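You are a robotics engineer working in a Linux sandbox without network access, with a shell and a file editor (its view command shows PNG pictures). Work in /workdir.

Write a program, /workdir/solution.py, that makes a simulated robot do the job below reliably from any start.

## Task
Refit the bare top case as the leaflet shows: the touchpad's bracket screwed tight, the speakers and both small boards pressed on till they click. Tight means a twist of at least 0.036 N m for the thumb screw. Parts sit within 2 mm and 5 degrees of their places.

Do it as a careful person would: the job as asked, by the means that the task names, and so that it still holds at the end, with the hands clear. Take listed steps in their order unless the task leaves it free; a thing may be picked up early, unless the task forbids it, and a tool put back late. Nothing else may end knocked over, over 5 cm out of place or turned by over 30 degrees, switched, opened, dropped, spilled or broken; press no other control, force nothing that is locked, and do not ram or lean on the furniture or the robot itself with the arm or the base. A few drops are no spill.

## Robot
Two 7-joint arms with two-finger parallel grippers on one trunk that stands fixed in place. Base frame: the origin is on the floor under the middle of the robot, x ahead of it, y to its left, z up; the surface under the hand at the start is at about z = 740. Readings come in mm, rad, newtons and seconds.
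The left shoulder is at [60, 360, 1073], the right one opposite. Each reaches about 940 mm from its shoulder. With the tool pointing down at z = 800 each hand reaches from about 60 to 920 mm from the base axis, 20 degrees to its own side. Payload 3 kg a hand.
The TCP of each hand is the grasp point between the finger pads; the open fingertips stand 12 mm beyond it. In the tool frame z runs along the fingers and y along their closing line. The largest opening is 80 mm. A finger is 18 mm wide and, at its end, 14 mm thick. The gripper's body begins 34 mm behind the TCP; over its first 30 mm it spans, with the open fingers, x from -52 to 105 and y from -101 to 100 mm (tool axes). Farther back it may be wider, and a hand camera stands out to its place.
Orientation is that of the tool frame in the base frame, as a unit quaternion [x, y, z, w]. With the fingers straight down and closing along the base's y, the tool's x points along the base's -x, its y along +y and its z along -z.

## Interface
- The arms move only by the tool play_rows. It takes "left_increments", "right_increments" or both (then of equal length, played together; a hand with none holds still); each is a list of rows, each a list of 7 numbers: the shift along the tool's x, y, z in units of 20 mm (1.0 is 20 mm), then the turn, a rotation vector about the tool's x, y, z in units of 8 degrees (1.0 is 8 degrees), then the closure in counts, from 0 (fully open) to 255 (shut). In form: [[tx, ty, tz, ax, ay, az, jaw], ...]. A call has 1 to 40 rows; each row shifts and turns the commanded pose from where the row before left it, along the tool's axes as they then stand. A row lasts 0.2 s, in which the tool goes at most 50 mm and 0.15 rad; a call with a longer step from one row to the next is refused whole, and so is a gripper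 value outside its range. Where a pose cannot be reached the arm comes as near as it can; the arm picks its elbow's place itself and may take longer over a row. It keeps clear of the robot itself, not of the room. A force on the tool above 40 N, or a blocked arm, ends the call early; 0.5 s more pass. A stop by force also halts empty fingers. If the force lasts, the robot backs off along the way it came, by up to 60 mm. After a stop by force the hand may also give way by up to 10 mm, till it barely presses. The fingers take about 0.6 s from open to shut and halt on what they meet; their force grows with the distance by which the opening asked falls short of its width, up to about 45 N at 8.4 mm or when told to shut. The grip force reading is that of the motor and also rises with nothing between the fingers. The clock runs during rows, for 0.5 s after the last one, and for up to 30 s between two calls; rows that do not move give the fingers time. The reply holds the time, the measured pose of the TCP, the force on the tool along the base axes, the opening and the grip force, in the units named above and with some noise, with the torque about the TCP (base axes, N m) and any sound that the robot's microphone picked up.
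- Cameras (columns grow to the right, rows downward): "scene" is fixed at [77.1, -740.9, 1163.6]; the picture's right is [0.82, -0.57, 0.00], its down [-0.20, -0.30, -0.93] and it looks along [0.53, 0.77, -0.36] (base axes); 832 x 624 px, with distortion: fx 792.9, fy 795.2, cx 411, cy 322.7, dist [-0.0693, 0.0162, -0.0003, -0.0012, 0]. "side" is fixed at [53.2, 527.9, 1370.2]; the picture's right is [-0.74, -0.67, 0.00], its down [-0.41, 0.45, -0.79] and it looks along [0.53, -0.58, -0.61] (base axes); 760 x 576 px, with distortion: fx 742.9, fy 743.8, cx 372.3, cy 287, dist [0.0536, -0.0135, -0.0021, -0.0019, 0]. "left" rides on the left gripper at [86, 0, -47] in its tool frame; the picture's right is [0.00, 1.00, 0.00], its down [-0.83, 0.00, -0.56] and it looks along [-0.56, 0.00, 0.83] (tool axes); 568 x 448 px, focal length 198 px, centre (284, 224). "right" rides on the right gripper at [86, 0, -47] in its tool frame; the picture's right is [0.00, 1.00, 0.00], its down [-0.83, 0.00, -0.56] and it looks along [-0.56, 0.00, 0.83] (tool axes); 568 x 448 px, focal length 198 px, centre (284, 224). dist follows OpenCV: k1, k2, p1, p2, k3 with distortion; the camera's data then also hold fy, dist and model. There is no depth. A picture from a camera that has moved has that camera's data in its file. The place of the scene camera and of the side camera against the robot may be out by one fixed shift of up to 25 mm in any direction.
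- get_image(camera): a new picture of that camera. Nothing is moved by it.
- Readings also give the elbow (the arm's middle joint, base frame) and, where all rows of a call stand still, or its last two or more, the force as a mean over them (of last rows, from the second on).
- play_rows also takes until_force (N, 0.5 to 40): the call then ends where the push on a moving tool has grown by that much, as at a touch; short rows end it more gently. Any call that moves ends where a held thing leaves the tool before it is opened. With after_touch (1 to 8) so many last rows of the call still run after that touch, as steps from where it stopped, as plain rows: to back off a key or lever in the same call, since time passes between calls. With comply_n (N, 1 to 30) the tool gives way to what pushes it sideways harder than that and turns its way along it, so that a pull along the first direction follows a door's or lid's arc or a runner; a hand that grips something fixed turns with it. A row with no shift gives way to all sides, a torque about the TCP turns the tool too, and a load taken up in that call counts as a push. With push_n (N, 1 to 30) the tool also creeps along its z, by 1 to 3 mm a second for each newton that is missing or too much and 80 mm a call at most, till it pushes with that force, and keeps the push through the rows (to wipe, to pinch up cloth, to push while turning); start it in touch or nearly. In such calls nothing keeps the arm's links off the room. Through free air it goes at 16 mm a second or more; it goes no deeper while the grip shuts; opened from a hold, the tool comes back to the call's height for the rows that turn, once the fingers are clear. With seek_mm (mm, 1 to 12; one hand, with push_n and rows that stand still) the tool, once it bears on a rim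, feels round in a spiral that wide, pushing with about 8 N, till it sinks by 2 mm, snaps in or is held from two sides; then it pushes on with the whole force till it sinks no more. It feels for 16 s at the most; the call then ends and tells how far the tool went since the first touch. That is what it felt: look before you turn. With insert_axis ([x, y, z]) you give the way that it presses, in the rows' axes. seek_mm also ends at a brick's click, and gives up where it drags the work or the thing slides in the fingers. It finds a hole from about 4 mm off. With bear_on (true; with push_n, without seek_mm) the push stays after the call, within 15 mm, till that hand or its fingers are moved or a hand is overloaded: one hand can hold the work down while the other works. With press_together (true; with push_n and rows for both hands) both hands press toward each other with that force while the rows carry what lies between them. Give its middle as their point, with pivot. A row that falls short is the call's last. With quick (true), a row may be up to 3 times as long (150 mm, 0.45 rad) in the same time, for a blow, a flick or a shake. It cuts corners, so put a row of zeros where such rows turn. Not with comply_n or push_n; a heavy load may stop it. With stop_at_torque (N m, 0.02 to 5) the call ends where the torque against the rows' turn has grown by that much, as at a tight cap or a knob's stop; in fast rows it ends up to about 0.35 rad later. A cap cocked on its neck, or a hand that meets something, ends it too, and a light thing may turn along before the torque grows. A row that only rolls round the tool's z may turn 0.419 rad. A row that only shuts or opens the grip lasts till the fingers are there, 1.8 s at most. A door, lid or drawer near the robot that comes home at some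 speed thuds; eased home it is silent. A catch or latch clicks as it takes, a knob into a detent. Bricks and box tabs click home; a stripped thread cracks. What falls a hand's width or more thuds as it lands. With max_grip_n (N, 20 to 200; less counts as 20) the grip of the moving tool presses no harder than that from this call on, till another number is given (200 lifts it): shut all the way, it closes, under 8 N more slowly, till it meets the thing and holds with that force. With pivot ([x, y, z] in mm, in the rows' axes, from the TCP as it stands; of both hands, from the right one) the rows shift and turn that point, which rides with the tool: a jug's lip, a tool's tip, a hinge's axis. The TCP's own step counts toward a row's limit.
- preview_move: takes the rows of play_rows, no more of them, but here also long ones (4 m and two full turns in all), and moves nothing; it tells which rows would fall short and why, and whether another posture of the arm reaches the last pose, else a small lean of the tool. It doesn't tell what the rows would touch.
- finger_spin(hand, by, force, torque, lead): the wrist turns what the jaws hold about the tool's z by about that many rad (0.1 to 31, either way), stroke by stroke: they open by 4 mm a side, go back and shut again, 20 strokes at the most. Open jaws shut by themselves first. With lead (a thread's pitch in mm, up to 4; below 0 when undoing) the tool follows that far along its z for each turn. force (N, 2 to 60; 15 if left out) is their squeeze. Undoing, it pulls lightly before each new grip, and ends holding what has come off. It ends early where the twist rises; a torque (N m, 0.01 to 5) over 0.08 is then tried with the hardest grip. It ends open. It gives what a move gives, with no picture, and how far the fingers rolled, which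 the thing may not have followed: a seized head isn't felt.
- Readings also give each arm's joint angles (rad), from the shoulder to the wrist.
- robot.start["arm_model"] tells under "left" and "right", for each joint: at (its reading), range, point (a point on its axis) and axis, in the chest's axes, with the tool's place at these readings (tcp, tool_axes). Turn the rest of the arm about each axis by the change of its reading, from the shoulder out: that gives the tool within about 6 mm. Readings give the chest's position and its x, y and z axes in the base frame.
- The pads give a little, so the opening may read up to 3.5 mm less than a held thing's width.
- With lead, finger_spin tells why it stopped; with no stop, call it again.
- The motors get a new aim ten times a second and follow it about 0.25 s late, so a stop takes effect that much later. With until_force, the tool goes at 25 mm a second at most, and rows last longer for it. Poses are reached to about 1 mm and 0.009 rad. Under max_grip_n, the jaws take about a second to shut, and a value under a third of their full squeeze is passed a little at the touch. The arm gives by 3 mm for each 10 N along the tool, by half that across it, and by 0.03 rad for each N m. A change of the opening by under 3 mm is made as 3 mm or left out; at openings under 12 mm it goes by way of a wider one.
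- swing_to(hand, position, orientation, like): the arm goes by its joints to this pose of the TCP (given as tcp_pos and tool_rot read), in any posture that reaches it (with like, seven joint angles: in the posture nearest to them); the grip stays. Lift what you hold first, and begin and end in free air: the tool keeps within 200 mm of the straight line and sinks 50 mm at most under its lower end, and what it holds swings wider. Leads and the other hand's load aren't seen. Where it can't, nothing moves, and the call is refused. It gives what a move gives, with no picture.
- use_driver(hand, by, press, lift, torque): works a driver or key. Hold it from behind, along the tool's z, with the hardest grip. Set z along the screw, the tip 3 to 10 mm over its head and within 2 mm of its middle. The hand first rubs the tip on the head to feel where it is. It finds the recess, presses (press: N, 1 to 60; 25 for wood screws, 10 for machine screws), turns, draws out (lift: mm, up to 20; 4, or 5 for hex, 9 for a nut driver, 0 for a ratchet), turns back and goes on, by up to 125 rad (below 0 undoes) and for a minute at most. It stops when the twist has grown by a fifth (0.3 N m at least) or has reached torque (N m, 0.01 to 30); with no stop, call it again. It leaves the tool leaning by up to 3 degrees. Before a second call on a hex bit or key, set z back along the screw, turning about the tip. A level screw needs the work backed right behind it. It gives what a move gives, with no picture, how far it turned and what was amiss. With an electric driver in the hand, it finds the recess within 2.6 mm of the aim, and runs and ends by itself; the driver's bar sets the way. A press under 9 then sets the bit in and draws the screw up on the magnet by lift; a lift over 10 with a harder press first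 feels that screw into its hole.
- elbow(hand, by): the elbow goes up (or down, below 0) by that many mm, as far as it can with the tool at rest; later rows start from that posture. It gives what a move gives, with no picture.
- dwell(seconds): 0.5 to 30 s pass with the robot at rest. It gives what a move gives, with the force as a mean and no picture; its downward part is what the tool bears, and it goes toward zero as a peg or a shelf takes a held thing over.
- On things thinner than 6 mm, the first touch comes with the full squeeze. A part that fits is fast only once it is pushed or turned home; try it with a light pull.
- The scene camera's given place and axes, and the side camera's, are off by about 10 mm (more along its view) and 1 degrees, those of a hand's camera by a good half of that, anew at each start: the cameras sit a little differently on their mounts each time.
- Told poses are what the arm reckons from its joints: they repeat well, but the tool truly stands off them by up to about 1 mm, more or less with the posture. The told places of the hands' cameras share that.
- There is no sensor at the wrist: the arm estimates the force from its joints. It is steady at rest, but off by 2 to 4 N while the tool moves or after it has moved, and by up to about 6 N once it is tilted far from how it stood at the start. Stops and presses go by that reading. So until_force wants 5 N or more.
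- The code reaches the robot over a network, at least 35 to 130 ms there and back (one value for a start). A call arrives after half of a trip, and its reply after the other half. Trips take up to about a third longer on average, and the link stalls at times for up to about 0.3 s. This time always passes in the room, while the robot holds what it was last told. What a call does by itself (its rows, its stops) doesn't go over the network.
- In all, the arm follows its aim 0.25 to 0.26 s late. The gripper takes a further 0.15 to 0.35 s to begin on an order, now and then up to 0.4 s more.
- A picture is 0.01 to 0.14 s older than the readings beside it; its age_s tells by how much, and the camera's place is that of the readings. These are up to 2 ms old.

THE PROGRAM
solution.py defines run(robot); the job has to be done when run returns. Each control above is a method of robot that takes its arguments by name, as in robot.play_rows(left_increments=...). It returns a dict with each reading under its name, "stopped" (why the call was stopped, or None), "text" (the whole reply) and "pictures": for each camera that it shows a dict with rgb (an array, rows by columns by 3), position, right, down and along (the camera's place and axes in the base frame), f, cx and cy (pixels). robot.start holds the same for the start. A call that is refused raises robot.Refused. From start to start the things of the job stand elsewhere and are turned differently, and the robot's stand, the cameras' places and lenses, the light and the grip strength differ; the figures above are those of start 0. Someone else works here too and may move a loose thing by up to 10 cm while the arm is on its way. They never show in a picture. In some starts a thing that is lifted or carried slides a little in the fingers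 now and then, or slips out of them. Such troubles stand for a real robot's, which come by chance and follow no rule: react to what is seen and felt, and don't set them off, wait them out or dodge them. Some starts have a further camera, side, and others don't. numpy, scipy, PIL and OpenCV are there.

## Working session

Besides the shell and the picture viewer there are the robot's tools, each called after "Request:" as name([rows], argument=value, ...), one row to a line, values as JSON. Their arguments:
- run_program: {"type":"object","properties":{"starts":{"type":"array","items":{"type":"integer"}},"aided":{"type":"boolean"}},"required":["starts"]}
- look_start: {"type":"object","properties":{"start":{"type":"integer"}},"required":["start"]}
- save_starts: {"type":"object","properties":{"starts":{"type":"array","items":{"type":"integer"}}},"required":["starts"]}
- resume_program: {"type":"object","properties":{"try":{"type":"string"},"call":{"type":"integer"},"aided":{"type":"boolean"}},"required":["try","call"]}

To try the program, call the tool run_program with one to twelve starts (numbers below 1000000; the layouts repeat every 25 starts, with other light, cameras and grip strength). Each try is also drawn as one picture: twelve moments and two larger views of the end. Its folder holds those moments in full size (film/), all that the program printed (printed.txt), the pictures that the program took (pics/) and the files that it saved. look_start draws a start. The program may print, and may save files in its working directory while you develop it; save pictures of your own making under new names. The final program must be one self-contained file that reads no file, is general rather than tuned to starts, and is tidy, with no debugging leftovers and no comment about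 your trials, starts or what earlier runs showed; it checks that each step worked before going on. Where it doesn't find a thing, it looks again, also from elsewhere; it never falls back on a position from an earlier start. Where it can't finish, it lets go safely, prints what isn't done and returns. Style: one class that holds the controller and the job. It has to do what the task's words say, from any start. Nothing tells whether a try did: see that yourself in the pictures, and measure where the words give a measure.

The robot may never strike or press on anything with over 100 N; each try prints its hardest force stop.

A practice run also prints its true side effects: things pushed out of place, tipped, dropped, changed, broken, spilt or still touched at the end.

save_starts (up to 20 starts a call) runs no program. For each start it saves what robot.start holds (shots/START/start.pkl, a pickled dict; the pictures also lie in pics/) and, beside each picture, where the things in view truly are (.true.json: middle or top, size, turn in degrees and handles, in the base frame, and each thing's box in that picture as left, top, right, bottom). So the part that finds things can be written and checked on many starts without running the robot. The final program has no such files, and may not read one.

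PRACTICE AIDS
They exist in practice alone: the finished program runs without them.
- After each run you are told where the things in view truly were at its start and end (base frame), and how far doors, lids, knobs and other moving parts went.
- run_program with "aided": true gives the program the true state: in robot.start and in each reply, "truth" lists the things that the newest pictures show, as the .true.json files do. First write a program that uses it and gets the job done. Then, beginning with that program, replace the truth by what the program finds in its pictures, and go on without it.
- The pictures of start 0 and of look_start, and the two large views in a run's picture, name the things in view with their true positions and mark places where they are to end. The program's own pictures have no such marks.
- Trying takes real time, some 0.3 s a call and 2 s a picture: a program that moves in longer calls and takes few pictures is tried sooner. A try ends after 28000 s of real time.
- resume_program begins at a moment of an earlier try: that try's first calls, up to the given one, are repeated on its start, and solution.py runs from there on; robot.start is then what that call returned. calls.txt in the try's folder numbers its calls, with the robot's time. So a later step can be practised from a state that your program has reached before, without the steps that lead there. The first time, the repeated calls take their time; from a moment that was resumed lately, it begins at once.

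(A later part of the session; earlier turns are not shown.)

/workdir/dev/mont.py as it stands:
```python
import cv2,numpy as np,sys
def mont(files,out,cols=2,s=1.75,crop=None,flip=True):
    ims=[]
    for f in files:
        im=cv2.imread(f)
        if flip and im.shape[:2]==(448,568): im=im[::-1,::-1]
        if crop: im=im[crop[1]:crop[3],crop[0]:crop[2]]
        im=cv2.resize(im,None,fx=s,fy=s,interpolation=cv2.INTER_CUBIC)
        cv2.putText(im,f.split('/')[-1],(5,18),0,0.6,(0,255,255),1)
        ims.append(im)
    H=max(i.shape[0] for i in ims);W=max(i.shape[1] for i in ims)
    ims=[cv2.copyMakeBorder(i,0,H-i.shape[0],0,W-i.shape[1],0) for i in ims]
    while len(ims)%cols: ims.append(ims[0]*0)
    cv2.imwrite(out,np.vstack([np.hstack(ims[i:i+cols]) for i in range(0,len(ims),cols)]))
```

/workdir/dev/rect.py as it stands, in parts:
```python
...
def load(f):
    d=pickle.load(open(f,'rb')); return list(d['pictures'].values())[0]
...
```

```bash
cd /workdir; cat > dev/geo.py <<'E'
import pickle,cv2,numpy as np
from scipy.spatial.transform import Rotation as Rot
from scipy.optimize import least_squares
from scipy.ndimage import map_coordinates
class V:
    def __init__(s,f,h=None):
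        d=pickle.load(open(f,'rb')); s.h=h or list(d['pictures'])[0]; p=d['pictures'][s.h]; s.name=f.split('/')[-1][:-4]
        s.rgb=p['rgb']; s.img=p['rgb'].astype(np.float32)
        R=np.c_[p['right'],p['down'],p['along']]; u,_,vt=np.linalg.svd(R); s.R0=u@vt; s.p0=np.array(p['position'],float)
        s.f=p['f']; s.c=np.array([p['cx']-.5,p['cy']-.5]); s.set(np.zeros(6))
    def set(s,m,own=None):
        s.R=s.R0@Rot.from_rotvec(np.radians(m[3:6])).as_matrix(); s.p=s.p0+s.R0@m[:3]
        if own is not None:
            s.p=s.p+own[:3]; s.R=Rot.from_rotvec(np.radians(own[3:])).as_matrix()@s.R
    def proj(s,X):
        d=(X-s.p)@s.R; return s.c+s.f*d[...,:2]/d[...,2:]
    def samp(s,uv):
        uv=uv.astype(np.float32); sh=uv.shape[:-1]; uv=uv.reshape(sh[0],-1,2)
        return cv2.remap(s.img,uv[...,0],uv[...,1],cv2.INTER_CUBIC).reshape(*sh,3)
    def ortho(s,x0,x1,y0,y1,z,k):
        xs=np.arange(x1,x0,-1/k); ys=np.arange(y1,y0,-1/k)
        X=np.stack(np.broadcast_arrays(xs[:,None],ys[None,:],z),-1)
        return s.samp(s.proj(X))
    def ray(s,uv):
        d=np.r_[(np.array(uv)-s.c)/s.f,1]; return s.R@d
def seg(a,b,step=2,trim=1.5):
    a=np.array(a,float);b=np.array(b,float);L=np.linalg.norm(b-a);t=(b-a)/L
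    return a,b,t
def segs(lst):
    P=[];T=[]
    for a,b,n in lst:
        a=np.array(a,float);b=np.array(b,float);L=np.linalg.norm(b-a);t=(b-a)/L
        u=(np.arange(n)+1)/(n+1); P.append(a+u[:,None]*(b-a)); T.append(np.tile(t,(n,1)))
    return np.vstack(P),np.vstack(T)
def rect(x0,x1,y0,y1,z,nx,ny):
    return segs([((x0,y0,z),(x1,y0,z),nx),((x1,y0,z),(x1,y1,z),ny),((x1,y1,z),(x0,y1,z),nx),((x0,y1,z),(x0,y0,z),ny)])
def circ(x,y,z,r,n):
    a=np.arange(n)*2*np.pi/n
    return np.c_[x+r*np.cos(a),y+r*np.sin(a),z+0*a],np.c_[-np.sin(a),np.cos(a),0*a]
def cat(*l): return np.vstack([a[0] for a in l]),np.vstack([a[1] for a in l])
def find(v,P,T,rng,pol=None,mn=4):
    u=v.proj(P); t=v.proj(P+0.1*T)-u; t/=np.linalg.norm(t,axis=1)[:,None]; n=np.c_[t[:,1],-t[:,0]]
    s=np.arange(-rng-1,rng+1.01,0.25)
    pr=v.samp(u[:,None]+s[None,:,None]*n[:,None])
    g=(pr[:,4:]-pr[:,:-4]); s=s[2:-2]
    m=np.linalg.norm(g,axis=2)/1.73
    if pol is not None: m=np.where((pol[:,None]*g.sum(2)>=0),m,0)
    w=m*np.exp(-0.5*(s/rng)**2); w[:,:2]=0; w[:,-2:]=0
    pk=(m>=np.roll(m,1,1))&(m>=np.roll(m,-1,1)); w*=pk
    k=w.argmax(1).clip(2,len(s)-3); i=np.arange(len(k)); a,b,c=m[i,k-2],m[i,k],m[i,k+2]
    off=s[k]+0.5*np.clip(0.5*(a-c)/np.minimum(a-2*b+c,-1e-3),-1,1)
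    z=((P-v.p)@v.R)[:,2]
    ok=(w[i,k]>0)&(b>mn)&(u[:,0]>8)&(u[:,0]<560)&(u[:,1]>8)&(u[:,1]<375)&(z>20)
    ok&=~((u[:,1]>275)&(np.abs(u[:,0]-284)>60))
    return u+off[:,None]*n,n,ok,b
def draw(v,P,s=4,box=None,col=(0,255,255),im=None):
    if im is None: im=cv2.resize(v.rgb[:,:,::-1],None,fx=s,fy=s,interpolation=cv2.INTER_CUBIC)
    for q in v.proj(P):
        if np.abs(q).max()<2000: cv2.circle(im,(int(round((q[0]+.5)*s-.5)),int(round((q[1]+.5)*s-.5))),1,col,-1)
    return im
def crop(v,im,P,s,m=15):
    u=v.proj(P); a=np.clip((u.min(0)-m),0,[567,447])*s; b=np.clip((u.max(0)+m),0,[567,447])*s
    return im[int(a[1]):int(b[1]),int(a[0]):int(b[0])][::-1,::-1].copy()
def tile(ims,out,W=1990):
    rows=[];cur=[];w=0
    for i in ims:
        if i.size==0: continue
        i=i[:,:W]
        if w+i.shape[1]>W: rows.append(cur);cur=[];w=0
        cur.append(i);w+=i.shape[1]
    rows.append(cur); R=[]
    for r in rows:
        H=max(i.shape[0] for i in r); x=np.hstack([cv2.copyMakeBorder(i,0,H-i.shape[0],0,0,0) for i in r]); R.append(cv2.copyMakeBorder(x,0,2,0,W-x.shape[1],0))
    cv2.imwrite(out,np.vstack(R))
E
cat > dev/ba.py <<'E'
from geo import *
import glob
vs=[V(f'/workdir/runs/005_start25/C{i}.pkl') for i in range(16)]+[V(f'/workdir/runs/004_start25/P{i}.pkl') for i in range(5)]
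vs+=[V(f'/workdir/runs/004_start25/Q{i}.pkl') for i in (0,1,2,5)]+[V(f'/workdir/runs/005_start25/E{i}.pkl') for i in (1,2,3,4,5,6)]
g0=dict(dx0=-8.5,dx1=76.5,dy=129,dz=0.1,lx0=-3,lx1=33,ly=66.5,lz=0.2,sx0=58,sx1=72,sy0=32,sy1=51,wx0=-72,wx1=-28.5,wy=40.3,bx0=-68,bx1=-32,by=54,bz=3,br=3.6,
        gx=2,gdx=6.5,gy=62,gdy=7.5,gs=-1.9,gr=1.3)
names=list(g0)
def model(g):
    L=[rect(g['dx0'],g['dx1'],-g['dy'],g['dy'],g['dz'],30,60),rect(g['lx0'],g['lx1'],-g['ly'],g['ly'],g['lz'],15,40),rect(g['sx0'],g['sx1'],g['sy0'],g['sy1'],g['lz'],5,6),rect(g['wx0'],g['wx1'],-g['wy'],g['wy'],0,15,25)]
    L+=[circ(x,y,g['bz'],g['br'],16) for x in(g['bx0'],g['bx1']) for y in(-g['by'],g['by'])]
    L+=[circ(g['gx']+i*g['gdx'],g['gy']-j*g['gdy']+(i%2)*g['gs'],g['lz'],g['gr'],4) for i in range(5) for j in range(17)]
    pol=np.concatenate([np.full(len(l[0]),p) for l,p in zip(L,[1,-1,-1,1,0,0,0,0]+[1]*85)])
    grp=np.concatenate([np.full(len(l[0]),p) for l,p in zip(L,[0,1,2,3,4,4,4,4]+[5]*85)])
    return *cat(*L),pol,grp
C=np.array([575,-30,752.])
def unpack(x):
    return {'right':x[:6],'left':x[6:12]},x[12:15],dict(zip(names,x[16:16+len(names)])),x[15],x[16+len(names):].reshape(-1,6)
x=np.r_[np.zeros(15),198.5,list(g0.values()),np.zeros(6*len(vs))]
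def apply(x):
    m,c,g,f,own=unpack(x)
    for v,o in zip(vs,own): v.set(m[v.h],o); v.f=f
    P,T,pol,grp=model(g); return P+C+c,T,pol,grp
if __name__=='__main__':
  for it,(rng,ng,own) in enumerate([(12,0,0),(9,0,0),(6,0,0),(4,0,0),(3,1,0),(2,1,1),(1.5,1,1),(1.5,1,1),(1.2,1,1)]):
    P,T,pol,grp=apply(x); obs=[]
    for v in vs:
        q,n,ok,b=find(v,P,T,rng,pol)
        if it<4: ok&=grp<4
        # window rim and boss rim: only where they are true top edges
        out=np.c_[T[:,1],-T[:,0],0*T[:,0]]; face=((v.p-P)*out).sum(1)
        ok&=~((grp==3)&(face<0))&~((grp==4)&(face>0))
        obs.append((q[ok],n[ok],ok))
    free=np.r_[np.arange(15),np.arange(15,16+len(names)) if ng else [],np.arange(16+len(names),len(x)) if own else []].astype(int)
    def res(y):
        xx=x.copy(); xx[free]=y; P=apply(xx)[0]; m,c,g,f,o=unpack(xx)
        return np.concatenate([((v.proj(P[ok])-q)*n).sum(1) for v,(q,n,ok) in zip(vs,obs)]),np.r_[(o/[.3,.3,.3,.03,.03,.03]).ravel()*1.0,xx[:12]*0.01,(g['lx0']+g['lx1']-30)*1]
    for k in range(3):
        y=x[free]; r,pr=res(y); J=[]
        for i in range(len(y)):
            d=y.copy(); d[i]+=1e-3; r2,p2=res(d); J.append(np.r_[r2-r,p2-pr]/1e-3)
        J=np.array(J).T; sc=max(0.25,rng/5); w=np.r_[1/(1+(r/sc)**2),np.ones(len(pr))]
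        x[free]-=np.linalg.solve(J.T@(J*w[:,None])+1e-6*np.eye(len(y)),J.T@(w*np.r_[r,pr]))
    print(it,len(r),np.median(np.abs(r)),np.round(x[:16],2))
  m,c,g,f,own=unpack(x); print({k:round(float(v),2) for k,v in g.items()})
  for v,o in zip(vs,own): print(v.name,np.round(o,2))
  pickle.dump(x,open('ba.pkl','wb'))
E
cd dev; time python3 ba.py
```

```text
0 5787 4.924523346301752 [-1.280e+00  2.110e+00 -8.900e-01  6.500e-01  5.300e-01 -4.100e-01
 -6.490e+00  4.330e+00 -4.190e+00  9.300e-01  1.780e+00  1.170e+00
 -3.000e-02  1.500e-01  9.200e-01  1.985e+02]
1 5742 3.587163565421049 [-1.890e+00  3.240e+00 -1.480e+00  9.400e-01  6.600e-01 -5.200e-01
 -1.225e+01  5.860e+00 -6.950e+00  1.280e+00  3.310e+00  1.390e+00
  2.600e-01  1.300e-01  1.660e+00  1.985e+02]
2 5510 2.3780888211221134 [-2.310e+00  4.000e+00 -1.920e+00  1.170e+00  7.200e-01 -5.700e-01
 -1.266e+01  6.360e+00 -8.180e+00  1.300e+00  3.510e+00  1.410e+00
  5.500e-01  7.000e-02  2.230e+00  1.985e+02]
3 5080 1.438794373159401 [-2.560e+00  4.380e+00 -1.920e+00  1.280e+00  7.600e-01 -6.400e-01
 -1.233e+01  6.310e+00 -8.210e+00  1.210e+00  3.480e+00  1.290e+00
  8.000e-01  1.000e-01  2.360e+00  1.985e+02]
4 8570 1.1504324438932274 [-2.6700e+00  4.8700e+00 -3.9000e-01  1.5500e+00  7.6000e-01 -6.9000e-01
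 -1.1610e+01  5.5300e+00 -6.3800e+00  1.0900e+00  3.2100e+00  1.1600e+00
  1.0400e+00  1.1000e-01 -2.1000e-01  1.9776e+02]
5 7040 0.6967129683923602 [-3.0400e+00  4.3200e+00 -2.0000e-01  1.4200e+00  8.7000e-01 -7.7000e-01
 -1.1390e+01  4.0700e+00 -5.5700e+00  7.6000e-01  3.0300e+00  9.2000e-01
  1.1000e+00  1.7000e-01 -1.8000e-01  1.9861e+02]
6 6278 0.5016615467843412 [-3.1800e+00  4.0200e+00  3.1000e-01  1.4000e+00  9.2000e-01 -7.9000e-01
 -1.0990e+01  3.1200e+00 -4.5600e+00  5.8000e-01  2.7700e+00  7.7000e-01
  9.9000e-01  1.9000e-01 -5.0000e-02  1.9874e+02]
7 6395 0.46885814359142197 [-3.2500e+00  3.6700e+00  6.6000e-01  1.3400e+00  9.5000e-01 -7.8000e-01
 -1.0780e+01  2.7200e+00 -4.1300e+00  5.3000e-01  2.6500e+00  7.6000e-01
  8.4000e-01  1.6000e-01 -4.0000e-02  1.9897e+02]
8 5772 0.3682742974273091 [-3.2300e+00  3.4700e+00  9.0000e-01  1.3300e+00  9.5000e-01 -7.7000e-01
 -1.0540e+01  2.6300e+00 -3.9800e+00  5.4000e-01  2.5700e+00  7.7000e-01
  7.1000e-01  1.6000e-01  2.2000e-01  1.9905e+02]
{'dx0': -8.62, 'dx1': 76.98, 'dy': 129.56, 'dz': -1.37, 'lx0': -2.25, 'lx1': 32.25, 'ly': 65.81, 'lz': -0.31, 'sx0': 57.75, 'sx1': 70.53, 'sy0': 32.74, 'sy1': 50.06, 'wx0': -71.31, 'wx1': -26.7, 'wy': 40.45, 'bx0': -68.12, 'bx1': -32.82, 'by': 54.08, 'bz': 3.04, 'br': 2.58, 'gx': 3.21, 'gdx': 6.24, 'gy': 61.57, 'gdy': 7.4, 'gs': -1.76, 'gr': 1.73}
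C0 [-0.35 -0.01 -0.08  0.    0.01 -0.  ]
C1 [ 0.33  0.03  0.22  0.   -0.01 -0.  ]
C2 [-0.42 -0.23 -0.44 -0.01  0.02 -0.  ]
C3 [-0.35  0.4  -0.55  0.02  0.02  0.01]
C4 [ 0.18 -0.03  0.32 -0.   -0.02 -0.  ]
C5 [-0.49  0.19 -0.51  0.    0.02  0.  ]
C6 [ 0.11  0.21  0.1   0.01 -0.   -0.  ]
C7 [ 0.16 -0.12  0.07 -0.   -0.01 -0.  ]
C8 [ 0.27 -0.3   0.15 -0.01 -0.01 -0.  ]
C9 [-0.23  0.09  0.08  0.    0.01  0.01]
C10 [-0.23  0.18 -0.08  0.    0.    0.01]
C11 [-0.12 -0.39 -0.25 -0.01  0.01  0.  ]
C12 [ 0.16  0.19  0.09  0.   -0.    0.  ]
C13 [ 0.2  -0.23  0.36 -0.01 -0.01  0.  ]
C14 [ 0.15  0.04  0.16  0.   -0.01 -0.  ]
C15 [ 0.09 -0.03  0.26  0.   -0.01 -0.  ]
P0 [-0.82  0.18 -0.    0.01  0.02 -0.  ]
P1 [ 0.47  0.07  0.2   0.   -0.01  0.  ]
P2 [ 0.21 -0.3   0.04 -0.01 -0.01 -0.01]
P3 [ 0.26 -0.01 -0.09 -0.   -0.01 -0.01]
P4 [ 0.26  0.13 -0.03  0.   -0.01  0.  ]
Q0 [-0.12 -0.08 -0.06 -0.    0.   -0.  ]
Q1 [ 0.16 -0.02  0.11  0.   -0.    0.  ]
Q2 [ 0.05  0.    0.01 -0.   -0.    0.  ]
Q5 [-0.05 -0.02 -0.01 -0.    0.   -0.  ]
E1 [ 0.02  0.01 -0.04  0.    0.   -0.  ]
E2 [-0.01  0.01  0.03 -0.    0.   -0.  ]
E3 [ 0.14  0.03 -0.02 -0.   -0.    0.  ]
E4 [0. 0. 0. 0. 0. 0.]
E5 [ 0.   -0.01  0.04 -0.   -0.   -0.  ]
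E6 [-0.03  0.03 -0.07  0.    0.   -0.  ]
real	0m12.902s
user	0m14.158s
sys	0m0.403s
```

```bash
cd /workdir/dev; sed -i 's/\[1,-1,-1,1,0,0,0,0\]+\[1\]\*85/[-1,1,1,-1,0,0,0,0]+[-1]*85/' ba.py; sed -i 's/^import glob/np.set_printoptions(suppress=True,linewidth=200)/' ba.py; time python3 ba.py
cat > show.py <<'E'
from ba import *
x=pickle.load(open('ba.pkl','rb')); P,T,pol,grp=apply(x)
tile([crop(v,draw(v,P,3),P,3) for v in (vs[1],vs[6])],'../pics/a.png')
E
python3 show.py
```

```text
0 5921 0.9755638741493136 [ -1.49   1.4    0.68   0.13   0.59  -0.7   -2.35  -0.72  -1.27  -0.86   0.     0.68   1.8   -0.07  -1.84 198.5 ]
1 6222 0.8861444047167204 [ -1.4    1.44   0.74   0.15   0.57  -0.82  -3.1    0.06  -4.11  -0.34   0.     0.45   1.82  -0.07  -2.05 198.5 ]
2 6277 0.8673432014217094 [ -1.35   1.5    0.78   0.18   0.57  -0.86  -4.34   1.25  -6.78   0.3    0.15   0.26   1.79  -0.04  -2.08 198.5 ]
3 6276 0.8457275567074849 [ -1.32   1.54   0.73   0.19   0.55  -0.89  -5.42   1.55  -7.27   0.41   0.45   0.32   1.79  -0.09  -2.06 198.5 ]
4 12750 0.3540049303555783 [ -1.04   2.04  -3.61   0.09   0.43  -0.8   -2.29   1.97 -10.04   0.23  -0.24   0.12   2.37  -0.19  -0.6  199.2 ]
5 13660 0.15660146155110666 [ -1.41   1.62  -3.28  -0.01   0.55  -0.71  -2.04   1.57 -10.19   0.2   -0.29   0.12   2.14   0.02  -0.5  198.73]
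6 13613 0.1404615348313473 [ -1.48   1.58  -3.38  -0.03   0.58  -0.7   -1.93   1.54 -10.21   0.18  -0.31   0.12   2.16   0.15  -0.35 198.78]
7 13585 0.13862684138245518 [ -1.49   1.54  -3.42  -0.04   0.58  -0.7   -1.94   1.52 -10.26   0.17  -0.31   0.12   2.16   0.16  -0.34 198.85]
8 13545 0.13584515859155166 [ -1.48   1.56  -3.49  -0.04   0.58  -0.7   -1.88   1.58 -10.26   0.19  -0.32   0.12   2.19   0.17  -0.34 198.88]
{'dx0': -9.56, 'dx1': 78.51, 'dy': 131.03, 'dz': 0.5, 'lx0': -2.84, 'lx1': 32.84, 'ly': 68.12, 'lz': 0.94, 'sx0': 58.67, 'sx1': 71.66, 'sy0': 33.92, 'sy1': 52.57, 'wx0': -73.93, 'wx1': -29.2, 'wy': 41.37, 'bx0': -69.58, 'bx1': -33.58, 'by': 54.45, 'bz': 2.79, 'br': 3.5, 'gx': 2.11, 'gdx': 6.5, 'gy': 61.49, 'gdy': 7.59, 'gs': -1.83, 'gr': 1.39}
C0 [-0.29 -0.81  0.11 -0.04  0.01 -0.  ]
C1 [ 0.43 -0.02  0.02 -0.   -0.01  0.  ]
C2 [-0.1  -0.02 -0.29 -0.01  0.01 -0.  ]
C3 [-0.2   0.   -0.54 -0.    0.02  0.01]
C4 [ 0.03 -0.15 -0.24 -0.01  0.01 -0.  ]
C5 [-0.05 -0.03 -0.07  0.01  0.01  0.01]
C6 [-0.27  0.34  0.05  0.01  0.01  0.02]
C7 [ 0.47 -0.55  0.16 -0.01 -0.01 -0.02]
C8 [-0.57 -0.22 -0.18 -0.01  0.02  0.01]
C9 [-0.26 -0.19  0.06 -0.    0.01 -0.02]
C10 [-0.28  0.46  0.08  0.02  0.01  0.01]
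C11 [-0.03 -0.23 -0.01  0.    0.01 -0.01]
C12 [ 0.35 -0.5   0.19 -0.02 -0.   -0.  ]
C13 [ 0.37 -0.13  0.04 -0.01 -0.01  0.  ]
C14 [ 0.1   0.03 -0.21  0.    0.01 -0.  ]
C15 [-0.17  0.17 -0.15  0.01  0.01  0.01]
P0 [-0.12  0.4   0.45  0.01 -0.    0.01]
P1 [ 0.67  0.17  0.03  0.01 -0.01 -0.  ]
P2 [ 0.12  0.11 -0.24  0.    0.   -0.  ]
P3 [-0.25  0.02  0.66  0.01  0.01 -0.  ]
P4 [-0.    0.    0.26 -0.01  0.    0.  ]
Q0 [ 0.13  0.1   0.03  0.01 -0.   -0.  ]
Q1 [ 0.33  0.17  0.19  0.01 -0.01  0.01]
Q2 [ 0.05 -0.04  0.03 -0.   -0.    0.  ]
Q5 [-0.01  0.09  0.13 -0.    0.    0.  ]
E1 [ 0.17  0.31 -0.09  0.01 -0.    0.01]
E2 [-0.06  0.18 -0.13  0.    0.   -0.  ]
E3 [-0.39  0.29 -0.22  0.01  0.01 -0.02]
E4 [-0. -0. -0.  0.  0. -0.]
E5 [ 0.1   0.07 -0.08  0.   -0.    0.01]
E6 [-0.27 -0.01 -0.05  0.    0.01 -0.01]
real	0m13.277s
user	0m14.837s
sys	0m0.272s
```

View /workdir/pics/a.png

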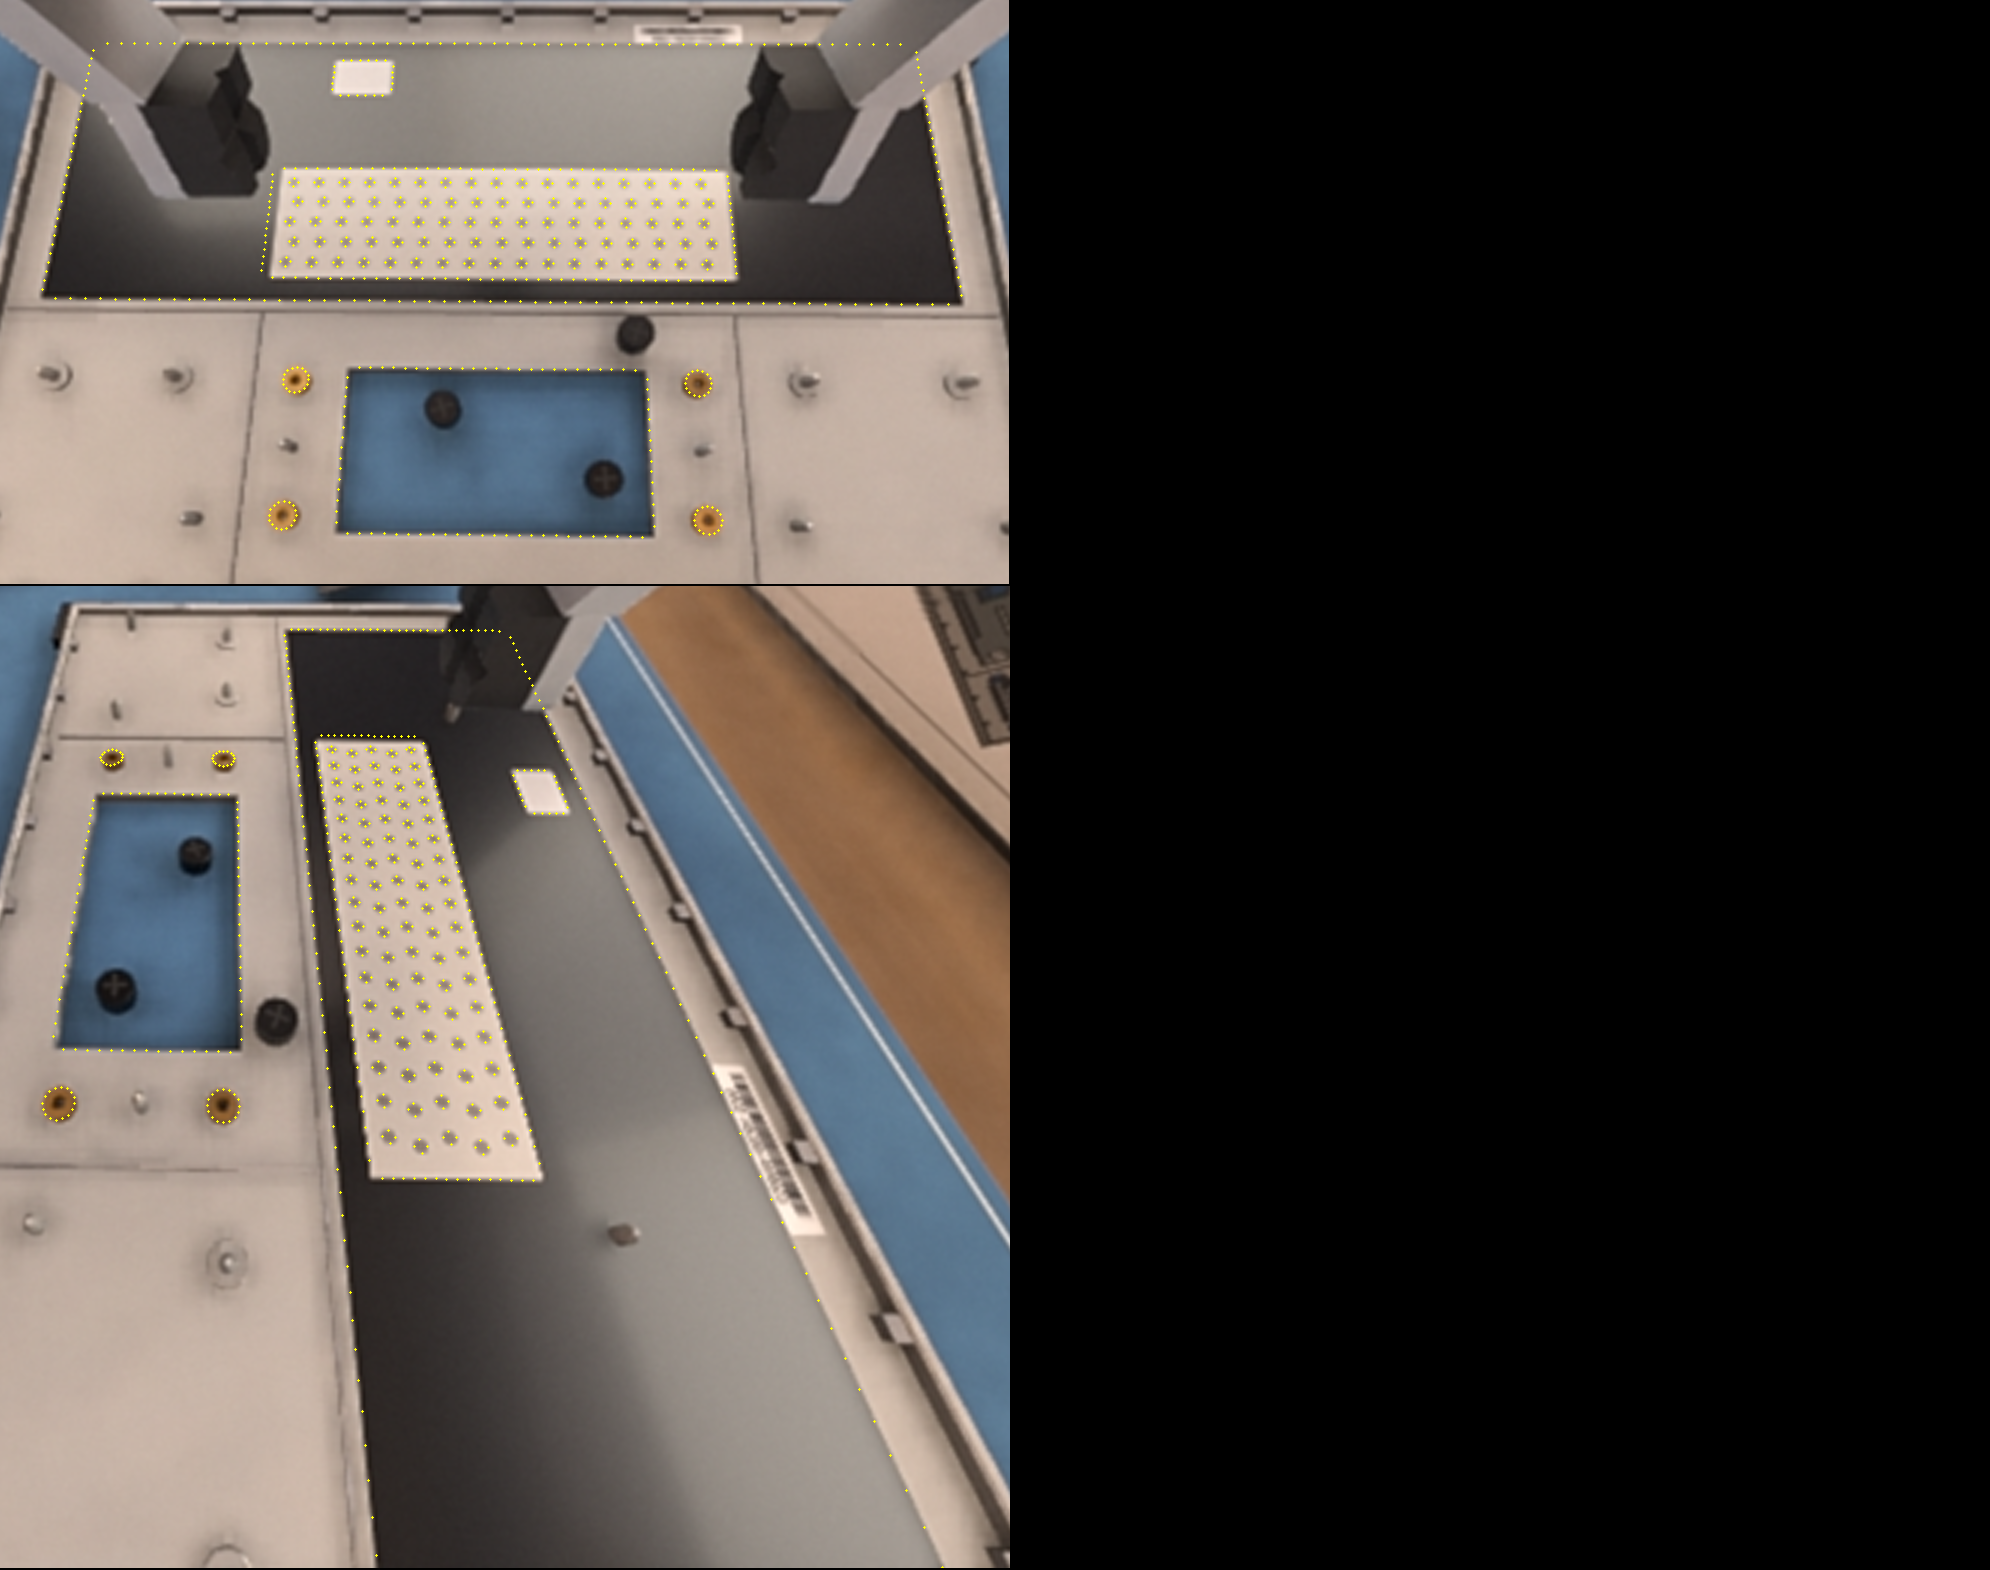

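```bash
cd /workdir/dev; python3 - <<'E'
s=open('ba.py').read()
s=s.replace("g0=dict(dx0=-8.5,dx1=76.5,dy=129,dz=0.1,lx0=-3,lx1=33,ly=66.5,lz=0.2,sx0=58,sx1=72,sy0=32,sy1=51,wx0=-72,wx1=-28.5,wy=40.3,bx0=-68,bx1=-32,by=54,bz=3,br=3.6,\n        gx=2,gdx=6.5,gy=62,gdy=7.5,gs=-1.9,gr=1.3)",
"g0=dict(dx0=-7.5,dx1=80.5,dy=131,dz=0.3,lx0=-0.8,lx1=34.8,ly=68,ly1=65.5,lz=0.5,sx0=60.7,sx1=73.7,sy0=34,sy1=52.5,wx0=-72,wx1=-27.2,wy=41.3,bx0=-67.5,bx1=-31.5,by=54.5,bz=2.6,br=3.5,\n        gx=4.1,gdx=6.5,gy=61.5,gdy=7.6,gs=-1.9,gr=1.4,ox=93.5,oy=143.5,oz=7)")
s=s.replace("-g['ly'],g['ly'],g['lz']","-g['ly'],g['ly1'],g['lz']")
s=s.replace("    pol=np","    L+=[rect(-g['ox'],g['ox'],-g['oy'],g['oy'],g['oz'],30,50)]\n    pol=np").replace("[-1]*85","[-1]*85+[1]").replace("[5]*85","[5]*85+[6]")
s=s.replace("~((grp==4)&(face>0))","~(((grp==4)|(grp==6))&(face>0))").replace("(g['lx0']+g['lx1']-30)*1","(f-198.5)*FW")
s=s.replace("x=np.r_[np.zeros(15),198.5","FW=100\nx=np.r_[-1.5,1.5,-3.4,0,.58,-.7,-1.9,1.55,-10.2,.2,-.3,.1,0,0,0,198.5").replace("(12,0,0),(9,0,0),(6,0,0),(4,0,0),(3,1,0),","(3,0,0),(3,1,0),").replace("if it<4: ok&=grp<4","if it<1: ok&=grp<4")
s+='''
  P,T,pol,grp=apply(x); U=[];Rr=[];N=[]
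  for v,(q,n,ok) in zip(vs,obs):
      U.append(q-v.c);N.append(n);Rr.append(((v.proj(P[ok])-q)*n).sum(1))
  U=np.vstack(U);N=np.vstack(N);Rr=np.concatenate(Rr); rad=np.linalg.norm(U,axis=1); cs=(U*N).sum(1)/rad
  for a in range(0,300,25):
      k=(rad>a)&(rad<=a+25)&(np.abs(cs)>.7)
      if k.sum(): print(a,k.sum(),np.round(np.median(Rr[k]*np.sign(cs[k])),3),np.round(np.median(np.abs(Rr[k])),3))
'''
open('ba.py','w').write(s)
E
python3 ba.py | cut -c1-700; sed -i 's/FW=100/FW=0/' ba.py; python3 ba.py | sed -n 6,7p;  sed -i 's/FW=0/FW=100/' ba.py; python3 ba.py >/dev/null
cat > show.py <<'E'
from ba import *
x=pickle.load(open('ba.pkl','rb')); P,T,pol,grp=apply(x)
c=C+x[12:15]
def o(v,x0,x1,y0,y1,z,k):
    im=v.ortho(c[0]+x0,c[0]+x1,c[1]+y0,c[1]+y1,c[2]+z,k)[:,:,::-1].clip(0,255).astype(np.uint8).copy()
    for xx in range(int(np.ceil(x0/10))*10,int(x1)+1,10):
        for yy in range(int(np.ceil(y0/10))*10,int(y1)+1,10):
            cv2.drawMarker(im,(int(round((y1-yy)*k)),int(round((x1-xx)*k))),(0,0,255),0,4)
        cv2.putText(im,str(xx),(0,int((x1-xx)*k)+4),0,.4,(0,255,255))
    for yy in range(int(np.ceil(y0/10))*10,int(y1)+1,10): cv2.putText(im,str(yy),(int((y1-yy)*k)-8,10),0,.4,(0,255,255))
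    return im
if __name__=='__main__':
  tile([o(vs[13],-100,0,40,150,0,9),o(vs[15],-100,0,-150,-40,0,9),o(vs[12],-100,0,40,150,0,9),o(vs[10],-100,0,-150,-40,0,9)],'../pics/a.png')
E
python3 show.py
```

```text
0 6437 0.3553127535875698 [ -1.66   2.42  -3.75   0.15   0.61  -0.75  -1.8    2.53 -10.32   0.33  -0.31   0.13   0.47   0.16   0.29 198.5 ]
1 15119 0.32067110324256715 [ -1.41   2.47  -4.13   0.15   0.55  -0.76  -1.65   2.9  -10.54   0.4   -0.3    0.2    0.95   0.21   0.18 198.5 ]
2 15649 0.1364418135300857 [ -1.52   1.66  -3.21  -0.     0.6   -0.69  -1.95   1.68 -10.13   0.21  -0.29   0.14   0.69   0.19  -0.27 198.5 ]
3 15667 0.13762829968970047 [ -1.51   1.65  -3.22  -0.01   0.6   -0.69  -1.94   1.68 -10.06   0.21  -0.3    0.14   0.7    0.19  -0.31 198.5 ]
4 15664 0.13799303020728915 [ -1.52   1.65  -3.22  -0.     0.6   -0.69  -1.94   1.69 -10.06   0.21  -0.3    0.14   0.7    0.19  -0.31 198.5 ]
5 15645 0.13435014665038003 [ -1.51   1.67  -3.27  -0.     0.59  -0.7   -1.91   1.75 -10.06   0.22  -0.3    0.14   0.72   0.2   -0.3  198.5 ]
{'dx0': -8.09, 'dx1': 79.98, 'dy': 131.06, 'dz': 0.5, 'lx0': -1.37, 'lx1': 34.32, 'ly': 68.17, 'ly1': 65.63, 'lz': 0.91, 'sx0': 60.17, 'sx1': 73.16, 'sy0': 33.92, 'sy1': 52.57, 'wx0': -72.45, 'wx1': -27.74, 'wy': 41.39, 'bx0': -68.11, 'bx1': -32.11, 'by': 54.46, 'bz': 2.75, 'br': 3.52, 'gx': 3.58, 'gdx': 6.51, 'gy': 61.49, 'gdy': 7.6, 'gs': -1.83, 'gr': 1.39, 'ox': 93.75, 'oy': 143.63, 'oz': 3.7}
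C0 [-0.25 -0.85  0.   -0.04  0.01 -0.  ]
C1 [ 0.46 -0.04 -0.03 -0.   -0.01  0.  ]
C2 [-0.09 -0.01 -0.37 -0.02  0.01 -0.  ]
C3 [-0.22  0.03 -0.54  0.    0.02  0.01]
C4 [ 0.13 -0.17 -0.35 -0.02  0.01 -0.  ]
C5 [-0.02 -0.04 -0.09  0.    0.01  0.01]
C6 [-0.27  0.29  0.11  0.02  0.01  0.03]
C7 [ 0.48 -0.54  0.17 -0.   -0.01 -0.02]
C8 [-0.55 -0.21 -0.16 -0.01  0.02  0.02]
C9 [-0.21 -0.22  0.11 -0.01  0.02 -0.03]
C10 [-0.25  0.45  0.01  0.02  0.01  0.01]
C11 [-0.06 -0.28  0.08  0.    0.01 -0.01]
C12 [ 0.27 -0.48  0.4  -0.01 -0.   -0.  ]
C13 [ 0.35 -0.08  0.04 -0.01 -0.    0.  ]
C14 [ 0.1   0.05 -0.24  0.01  0.01 -0.  ]
C15 [-0.17  0.19 -0.22  0.01  0.01  0.01]
P0 [-0.13  0.38  0.55  0.01 -0.    0.01]
P1 [ 0.67  0.18  0.02  0.01 -0.01 -0.  ]
P2 [ 0.12  0.12 -0.29  0.    0.   -0.  ]
P3 [-0.27 -0.    0.65  0.01  0.01 -0.  ]
P4 [-0.01  0.01  0.31 -0.02  0.    0.  ]
Q0 [ 0.12  0.12 -0.04  0.01 -0.    0.  ]
Q1 [ 0.3   0.18  0.19  0.01 -0.01  0.01]
Q2 [ 0.1  -0.07 -0.02 -0.   -0.    0.  ]
Q5 [-0.02  0.13  0.13 -0.    0.    0.  ]
E1 [ 0.14  0.33 -0.09  0.01 -0.    0.01]
E2 [-0.02  0.15 -0.07  0.   -0.   -0.  ]
E3 [-0.37  0.32 -0.25  0.02  0.01 -0.02]
E4 [-0.01  0.   -0.    0.    0.   -0.  ]
E5 [ 0.07  0.02 -0.01 -0.   -0.    0.  ]
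E6 [-0.38  0.02 -0.03  0.    0.01 -0.01]
0 153 0.037 0.106
25 907 0.002 0.119
50 1935 0.026 0.121
75 1823 0.002 0.122
100 1057 -0.009 0.147
125 869 0.004 0.172
150 438 -0.002 0.177
175 264 0.029 0.128
200 393 -0.04 0.147
225 309 -0.06 0.153
250 197 -0.028 0.154
275 48 0.062 0.145
5 15647 0.13385487709445434 [ -1.51   1.54  -3.52  -0.04   0.59  -0.69  -1.94   1.61 -10.32   0.18  -0.3    0.14   0.71   0.19  -0.39 199.  ]
{'dx0': -8.1, 'dx1': 79.97, 'dy': 131.03, 'dz': 0.5, 'lx0': -1.38, 'lx1': 34.31, 'ly': 68.16, 'ly1': 65.61, 'lz': 0.93, 'sx0': 60.14, 'sx1': 73.13, 'sy0': 33.9, 'sy1': 52.56, 'wx0': -72.44, 'wx1': -27.75, 'wy': 41.38, 'bx0': -68.11, 'bx1': -32.12, 'by': 54.45, 'bz': 2.76, 'br': 3.52, 'gx': 3.57, 'gdx': 6.5, 'gy': 61.47, 'gdy': 7.59, 'gs': -1.83, 'gr': 1.39, 'ox': 93.74, 'oy': 143.61, 'oz': 3.69}
```

View /workdir/pics/a.png

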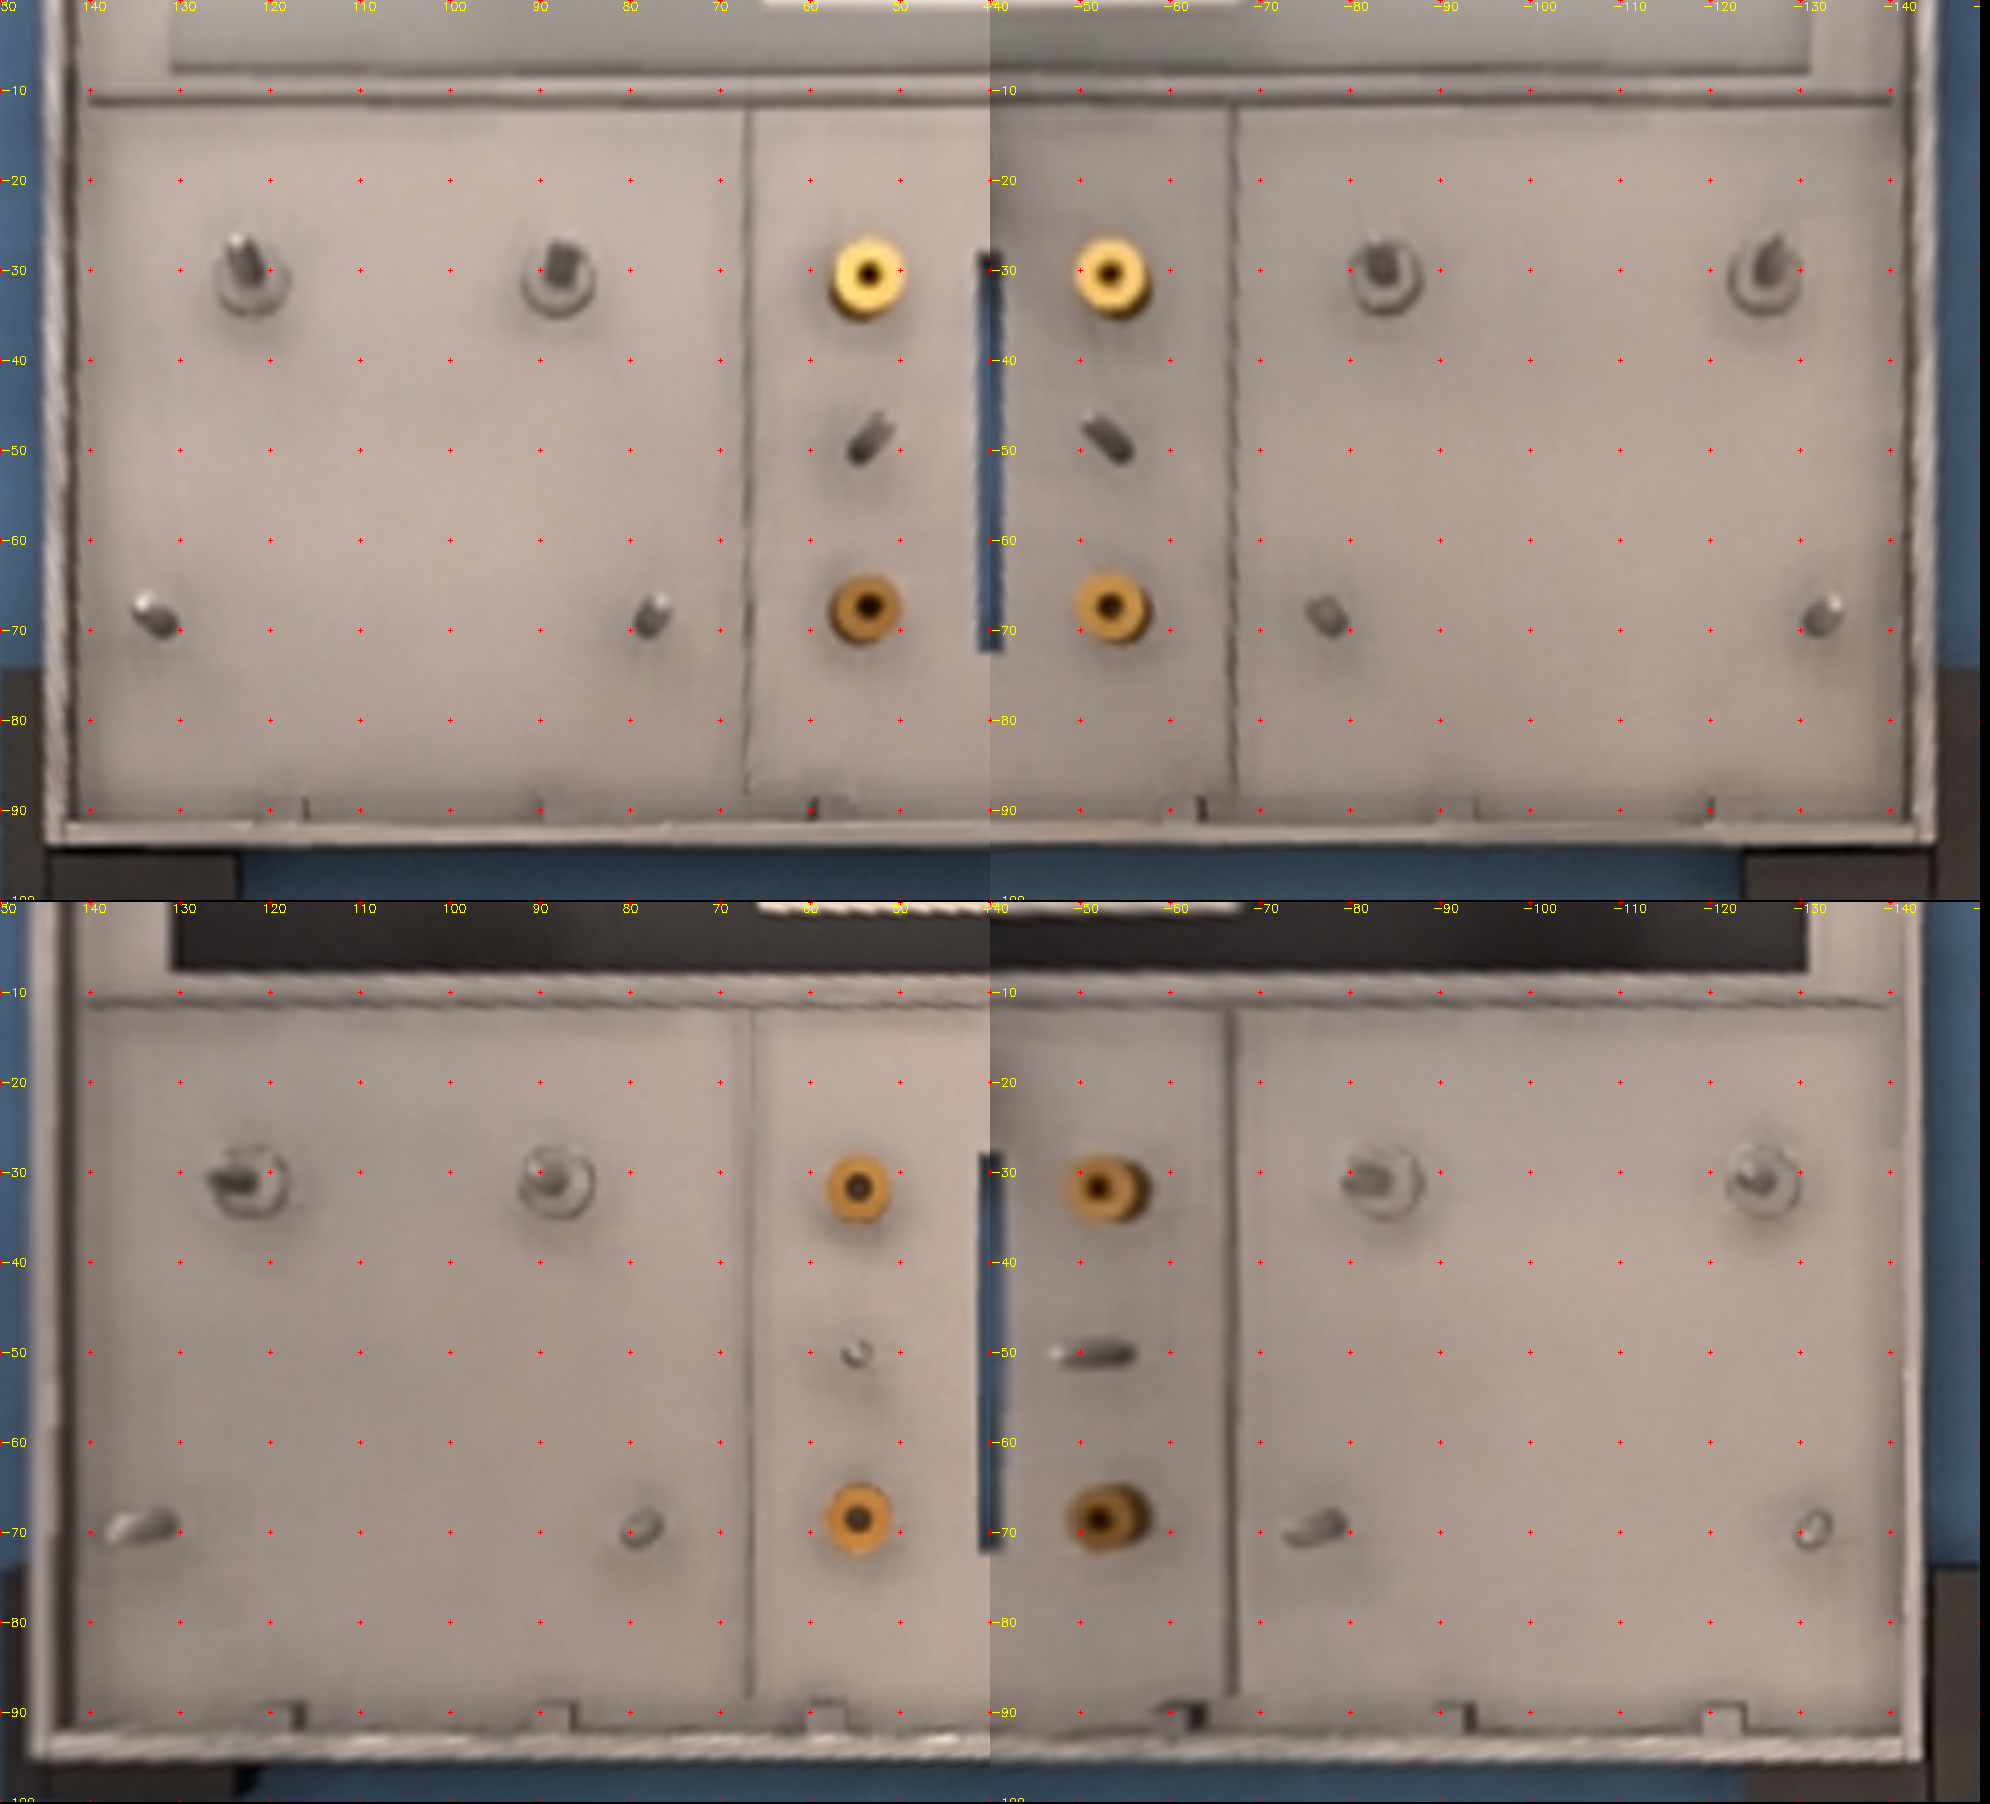

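```bash
cd /workdir/dev; cat > show2.py <<'E'
from show import *
m=unpack(x)[0]
def L(n):
    v=V(f"/workdir/runs/{'004' if n[0] in 'PQ' else '005'}_start25/{n}.pkl"); v.set(m[v.h]); return v
def oo(v,ctr,yaw,hx,hy,z,k):
    R=Rot.from_euler('z',yaw,degrees=True).as_matrix()
    xs=np.arange(hx,-hx,-1/k); ys=np.arange(hy,-hy,-1/k)
    X=np.stack(np.broadcast_arrays(xs[:,None],ys[None,:],0),-1)@R.T+np.r_[ctr,z]+x[12:15]
    im=v.samp(v.proj(X))[:,:,::-1]; im=(255*(im.clip(0,255)/255)**.8).astype(np.uint8).copy()
    for xx in range(-int(hx//10)*10,int(hx)+1,10):
        for yy in range(-int(hy//10)*10,int(hy)+1,10):
            cv2.drawMarker(im,(int(round((hy-yy)*k)),int(round((hx-xx)*k))),(0,0,255),0,4 if xx or yy else 12)
    cv2.putText(im,v.name+f' z{z}',(2,12),0,.5,(0,255,255))
    return im
if __name__=='__main__':
  ims=[oo(L(n),(530,220),-3,36,70,757,7) for n in('Q2','E4','E5','E6')]
  ims+=[oo(L(n),(440,170),8,18,40,z,8) for n,z in(('Q3',765),('E7',765),('E8',765),('Q3',758),('E7',758),('E8',758))]
  ims+=[oo(L(n),(565,-245),0,16,28,757.6,8) for n in('P6','D3','D4','D5')]
  ims+=[oo(L(n),(565,-335),0,16,30,757.6,8) for n in('P7','D3','D6','P8')]
  tile(ims,'../pics/a.png')
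  ims=[oo(L(n),(470,-305),2,16,95,757,10) for n in('P9','D10','D9')]
  ims+=[oo(L(n),(645,-290),0,20,70,760,7) for n in('P8','D7')]
  ims+=[oo(vs[i],(622,-30),0,16,95,752.5,10) for i in(20,9)]
  tile(ims,'../pics/b.png')
E
python3 show2.py; python3 - <<'E'
from mont import *
r='/workdir/runs/005_start25/'
mont([r+f'E{i}.png' for i in (0,1,2,3)],'/workdir/pics/c.png',crop=(100,80,470,330),s=2.68)
E
```

```text
(no output)
```

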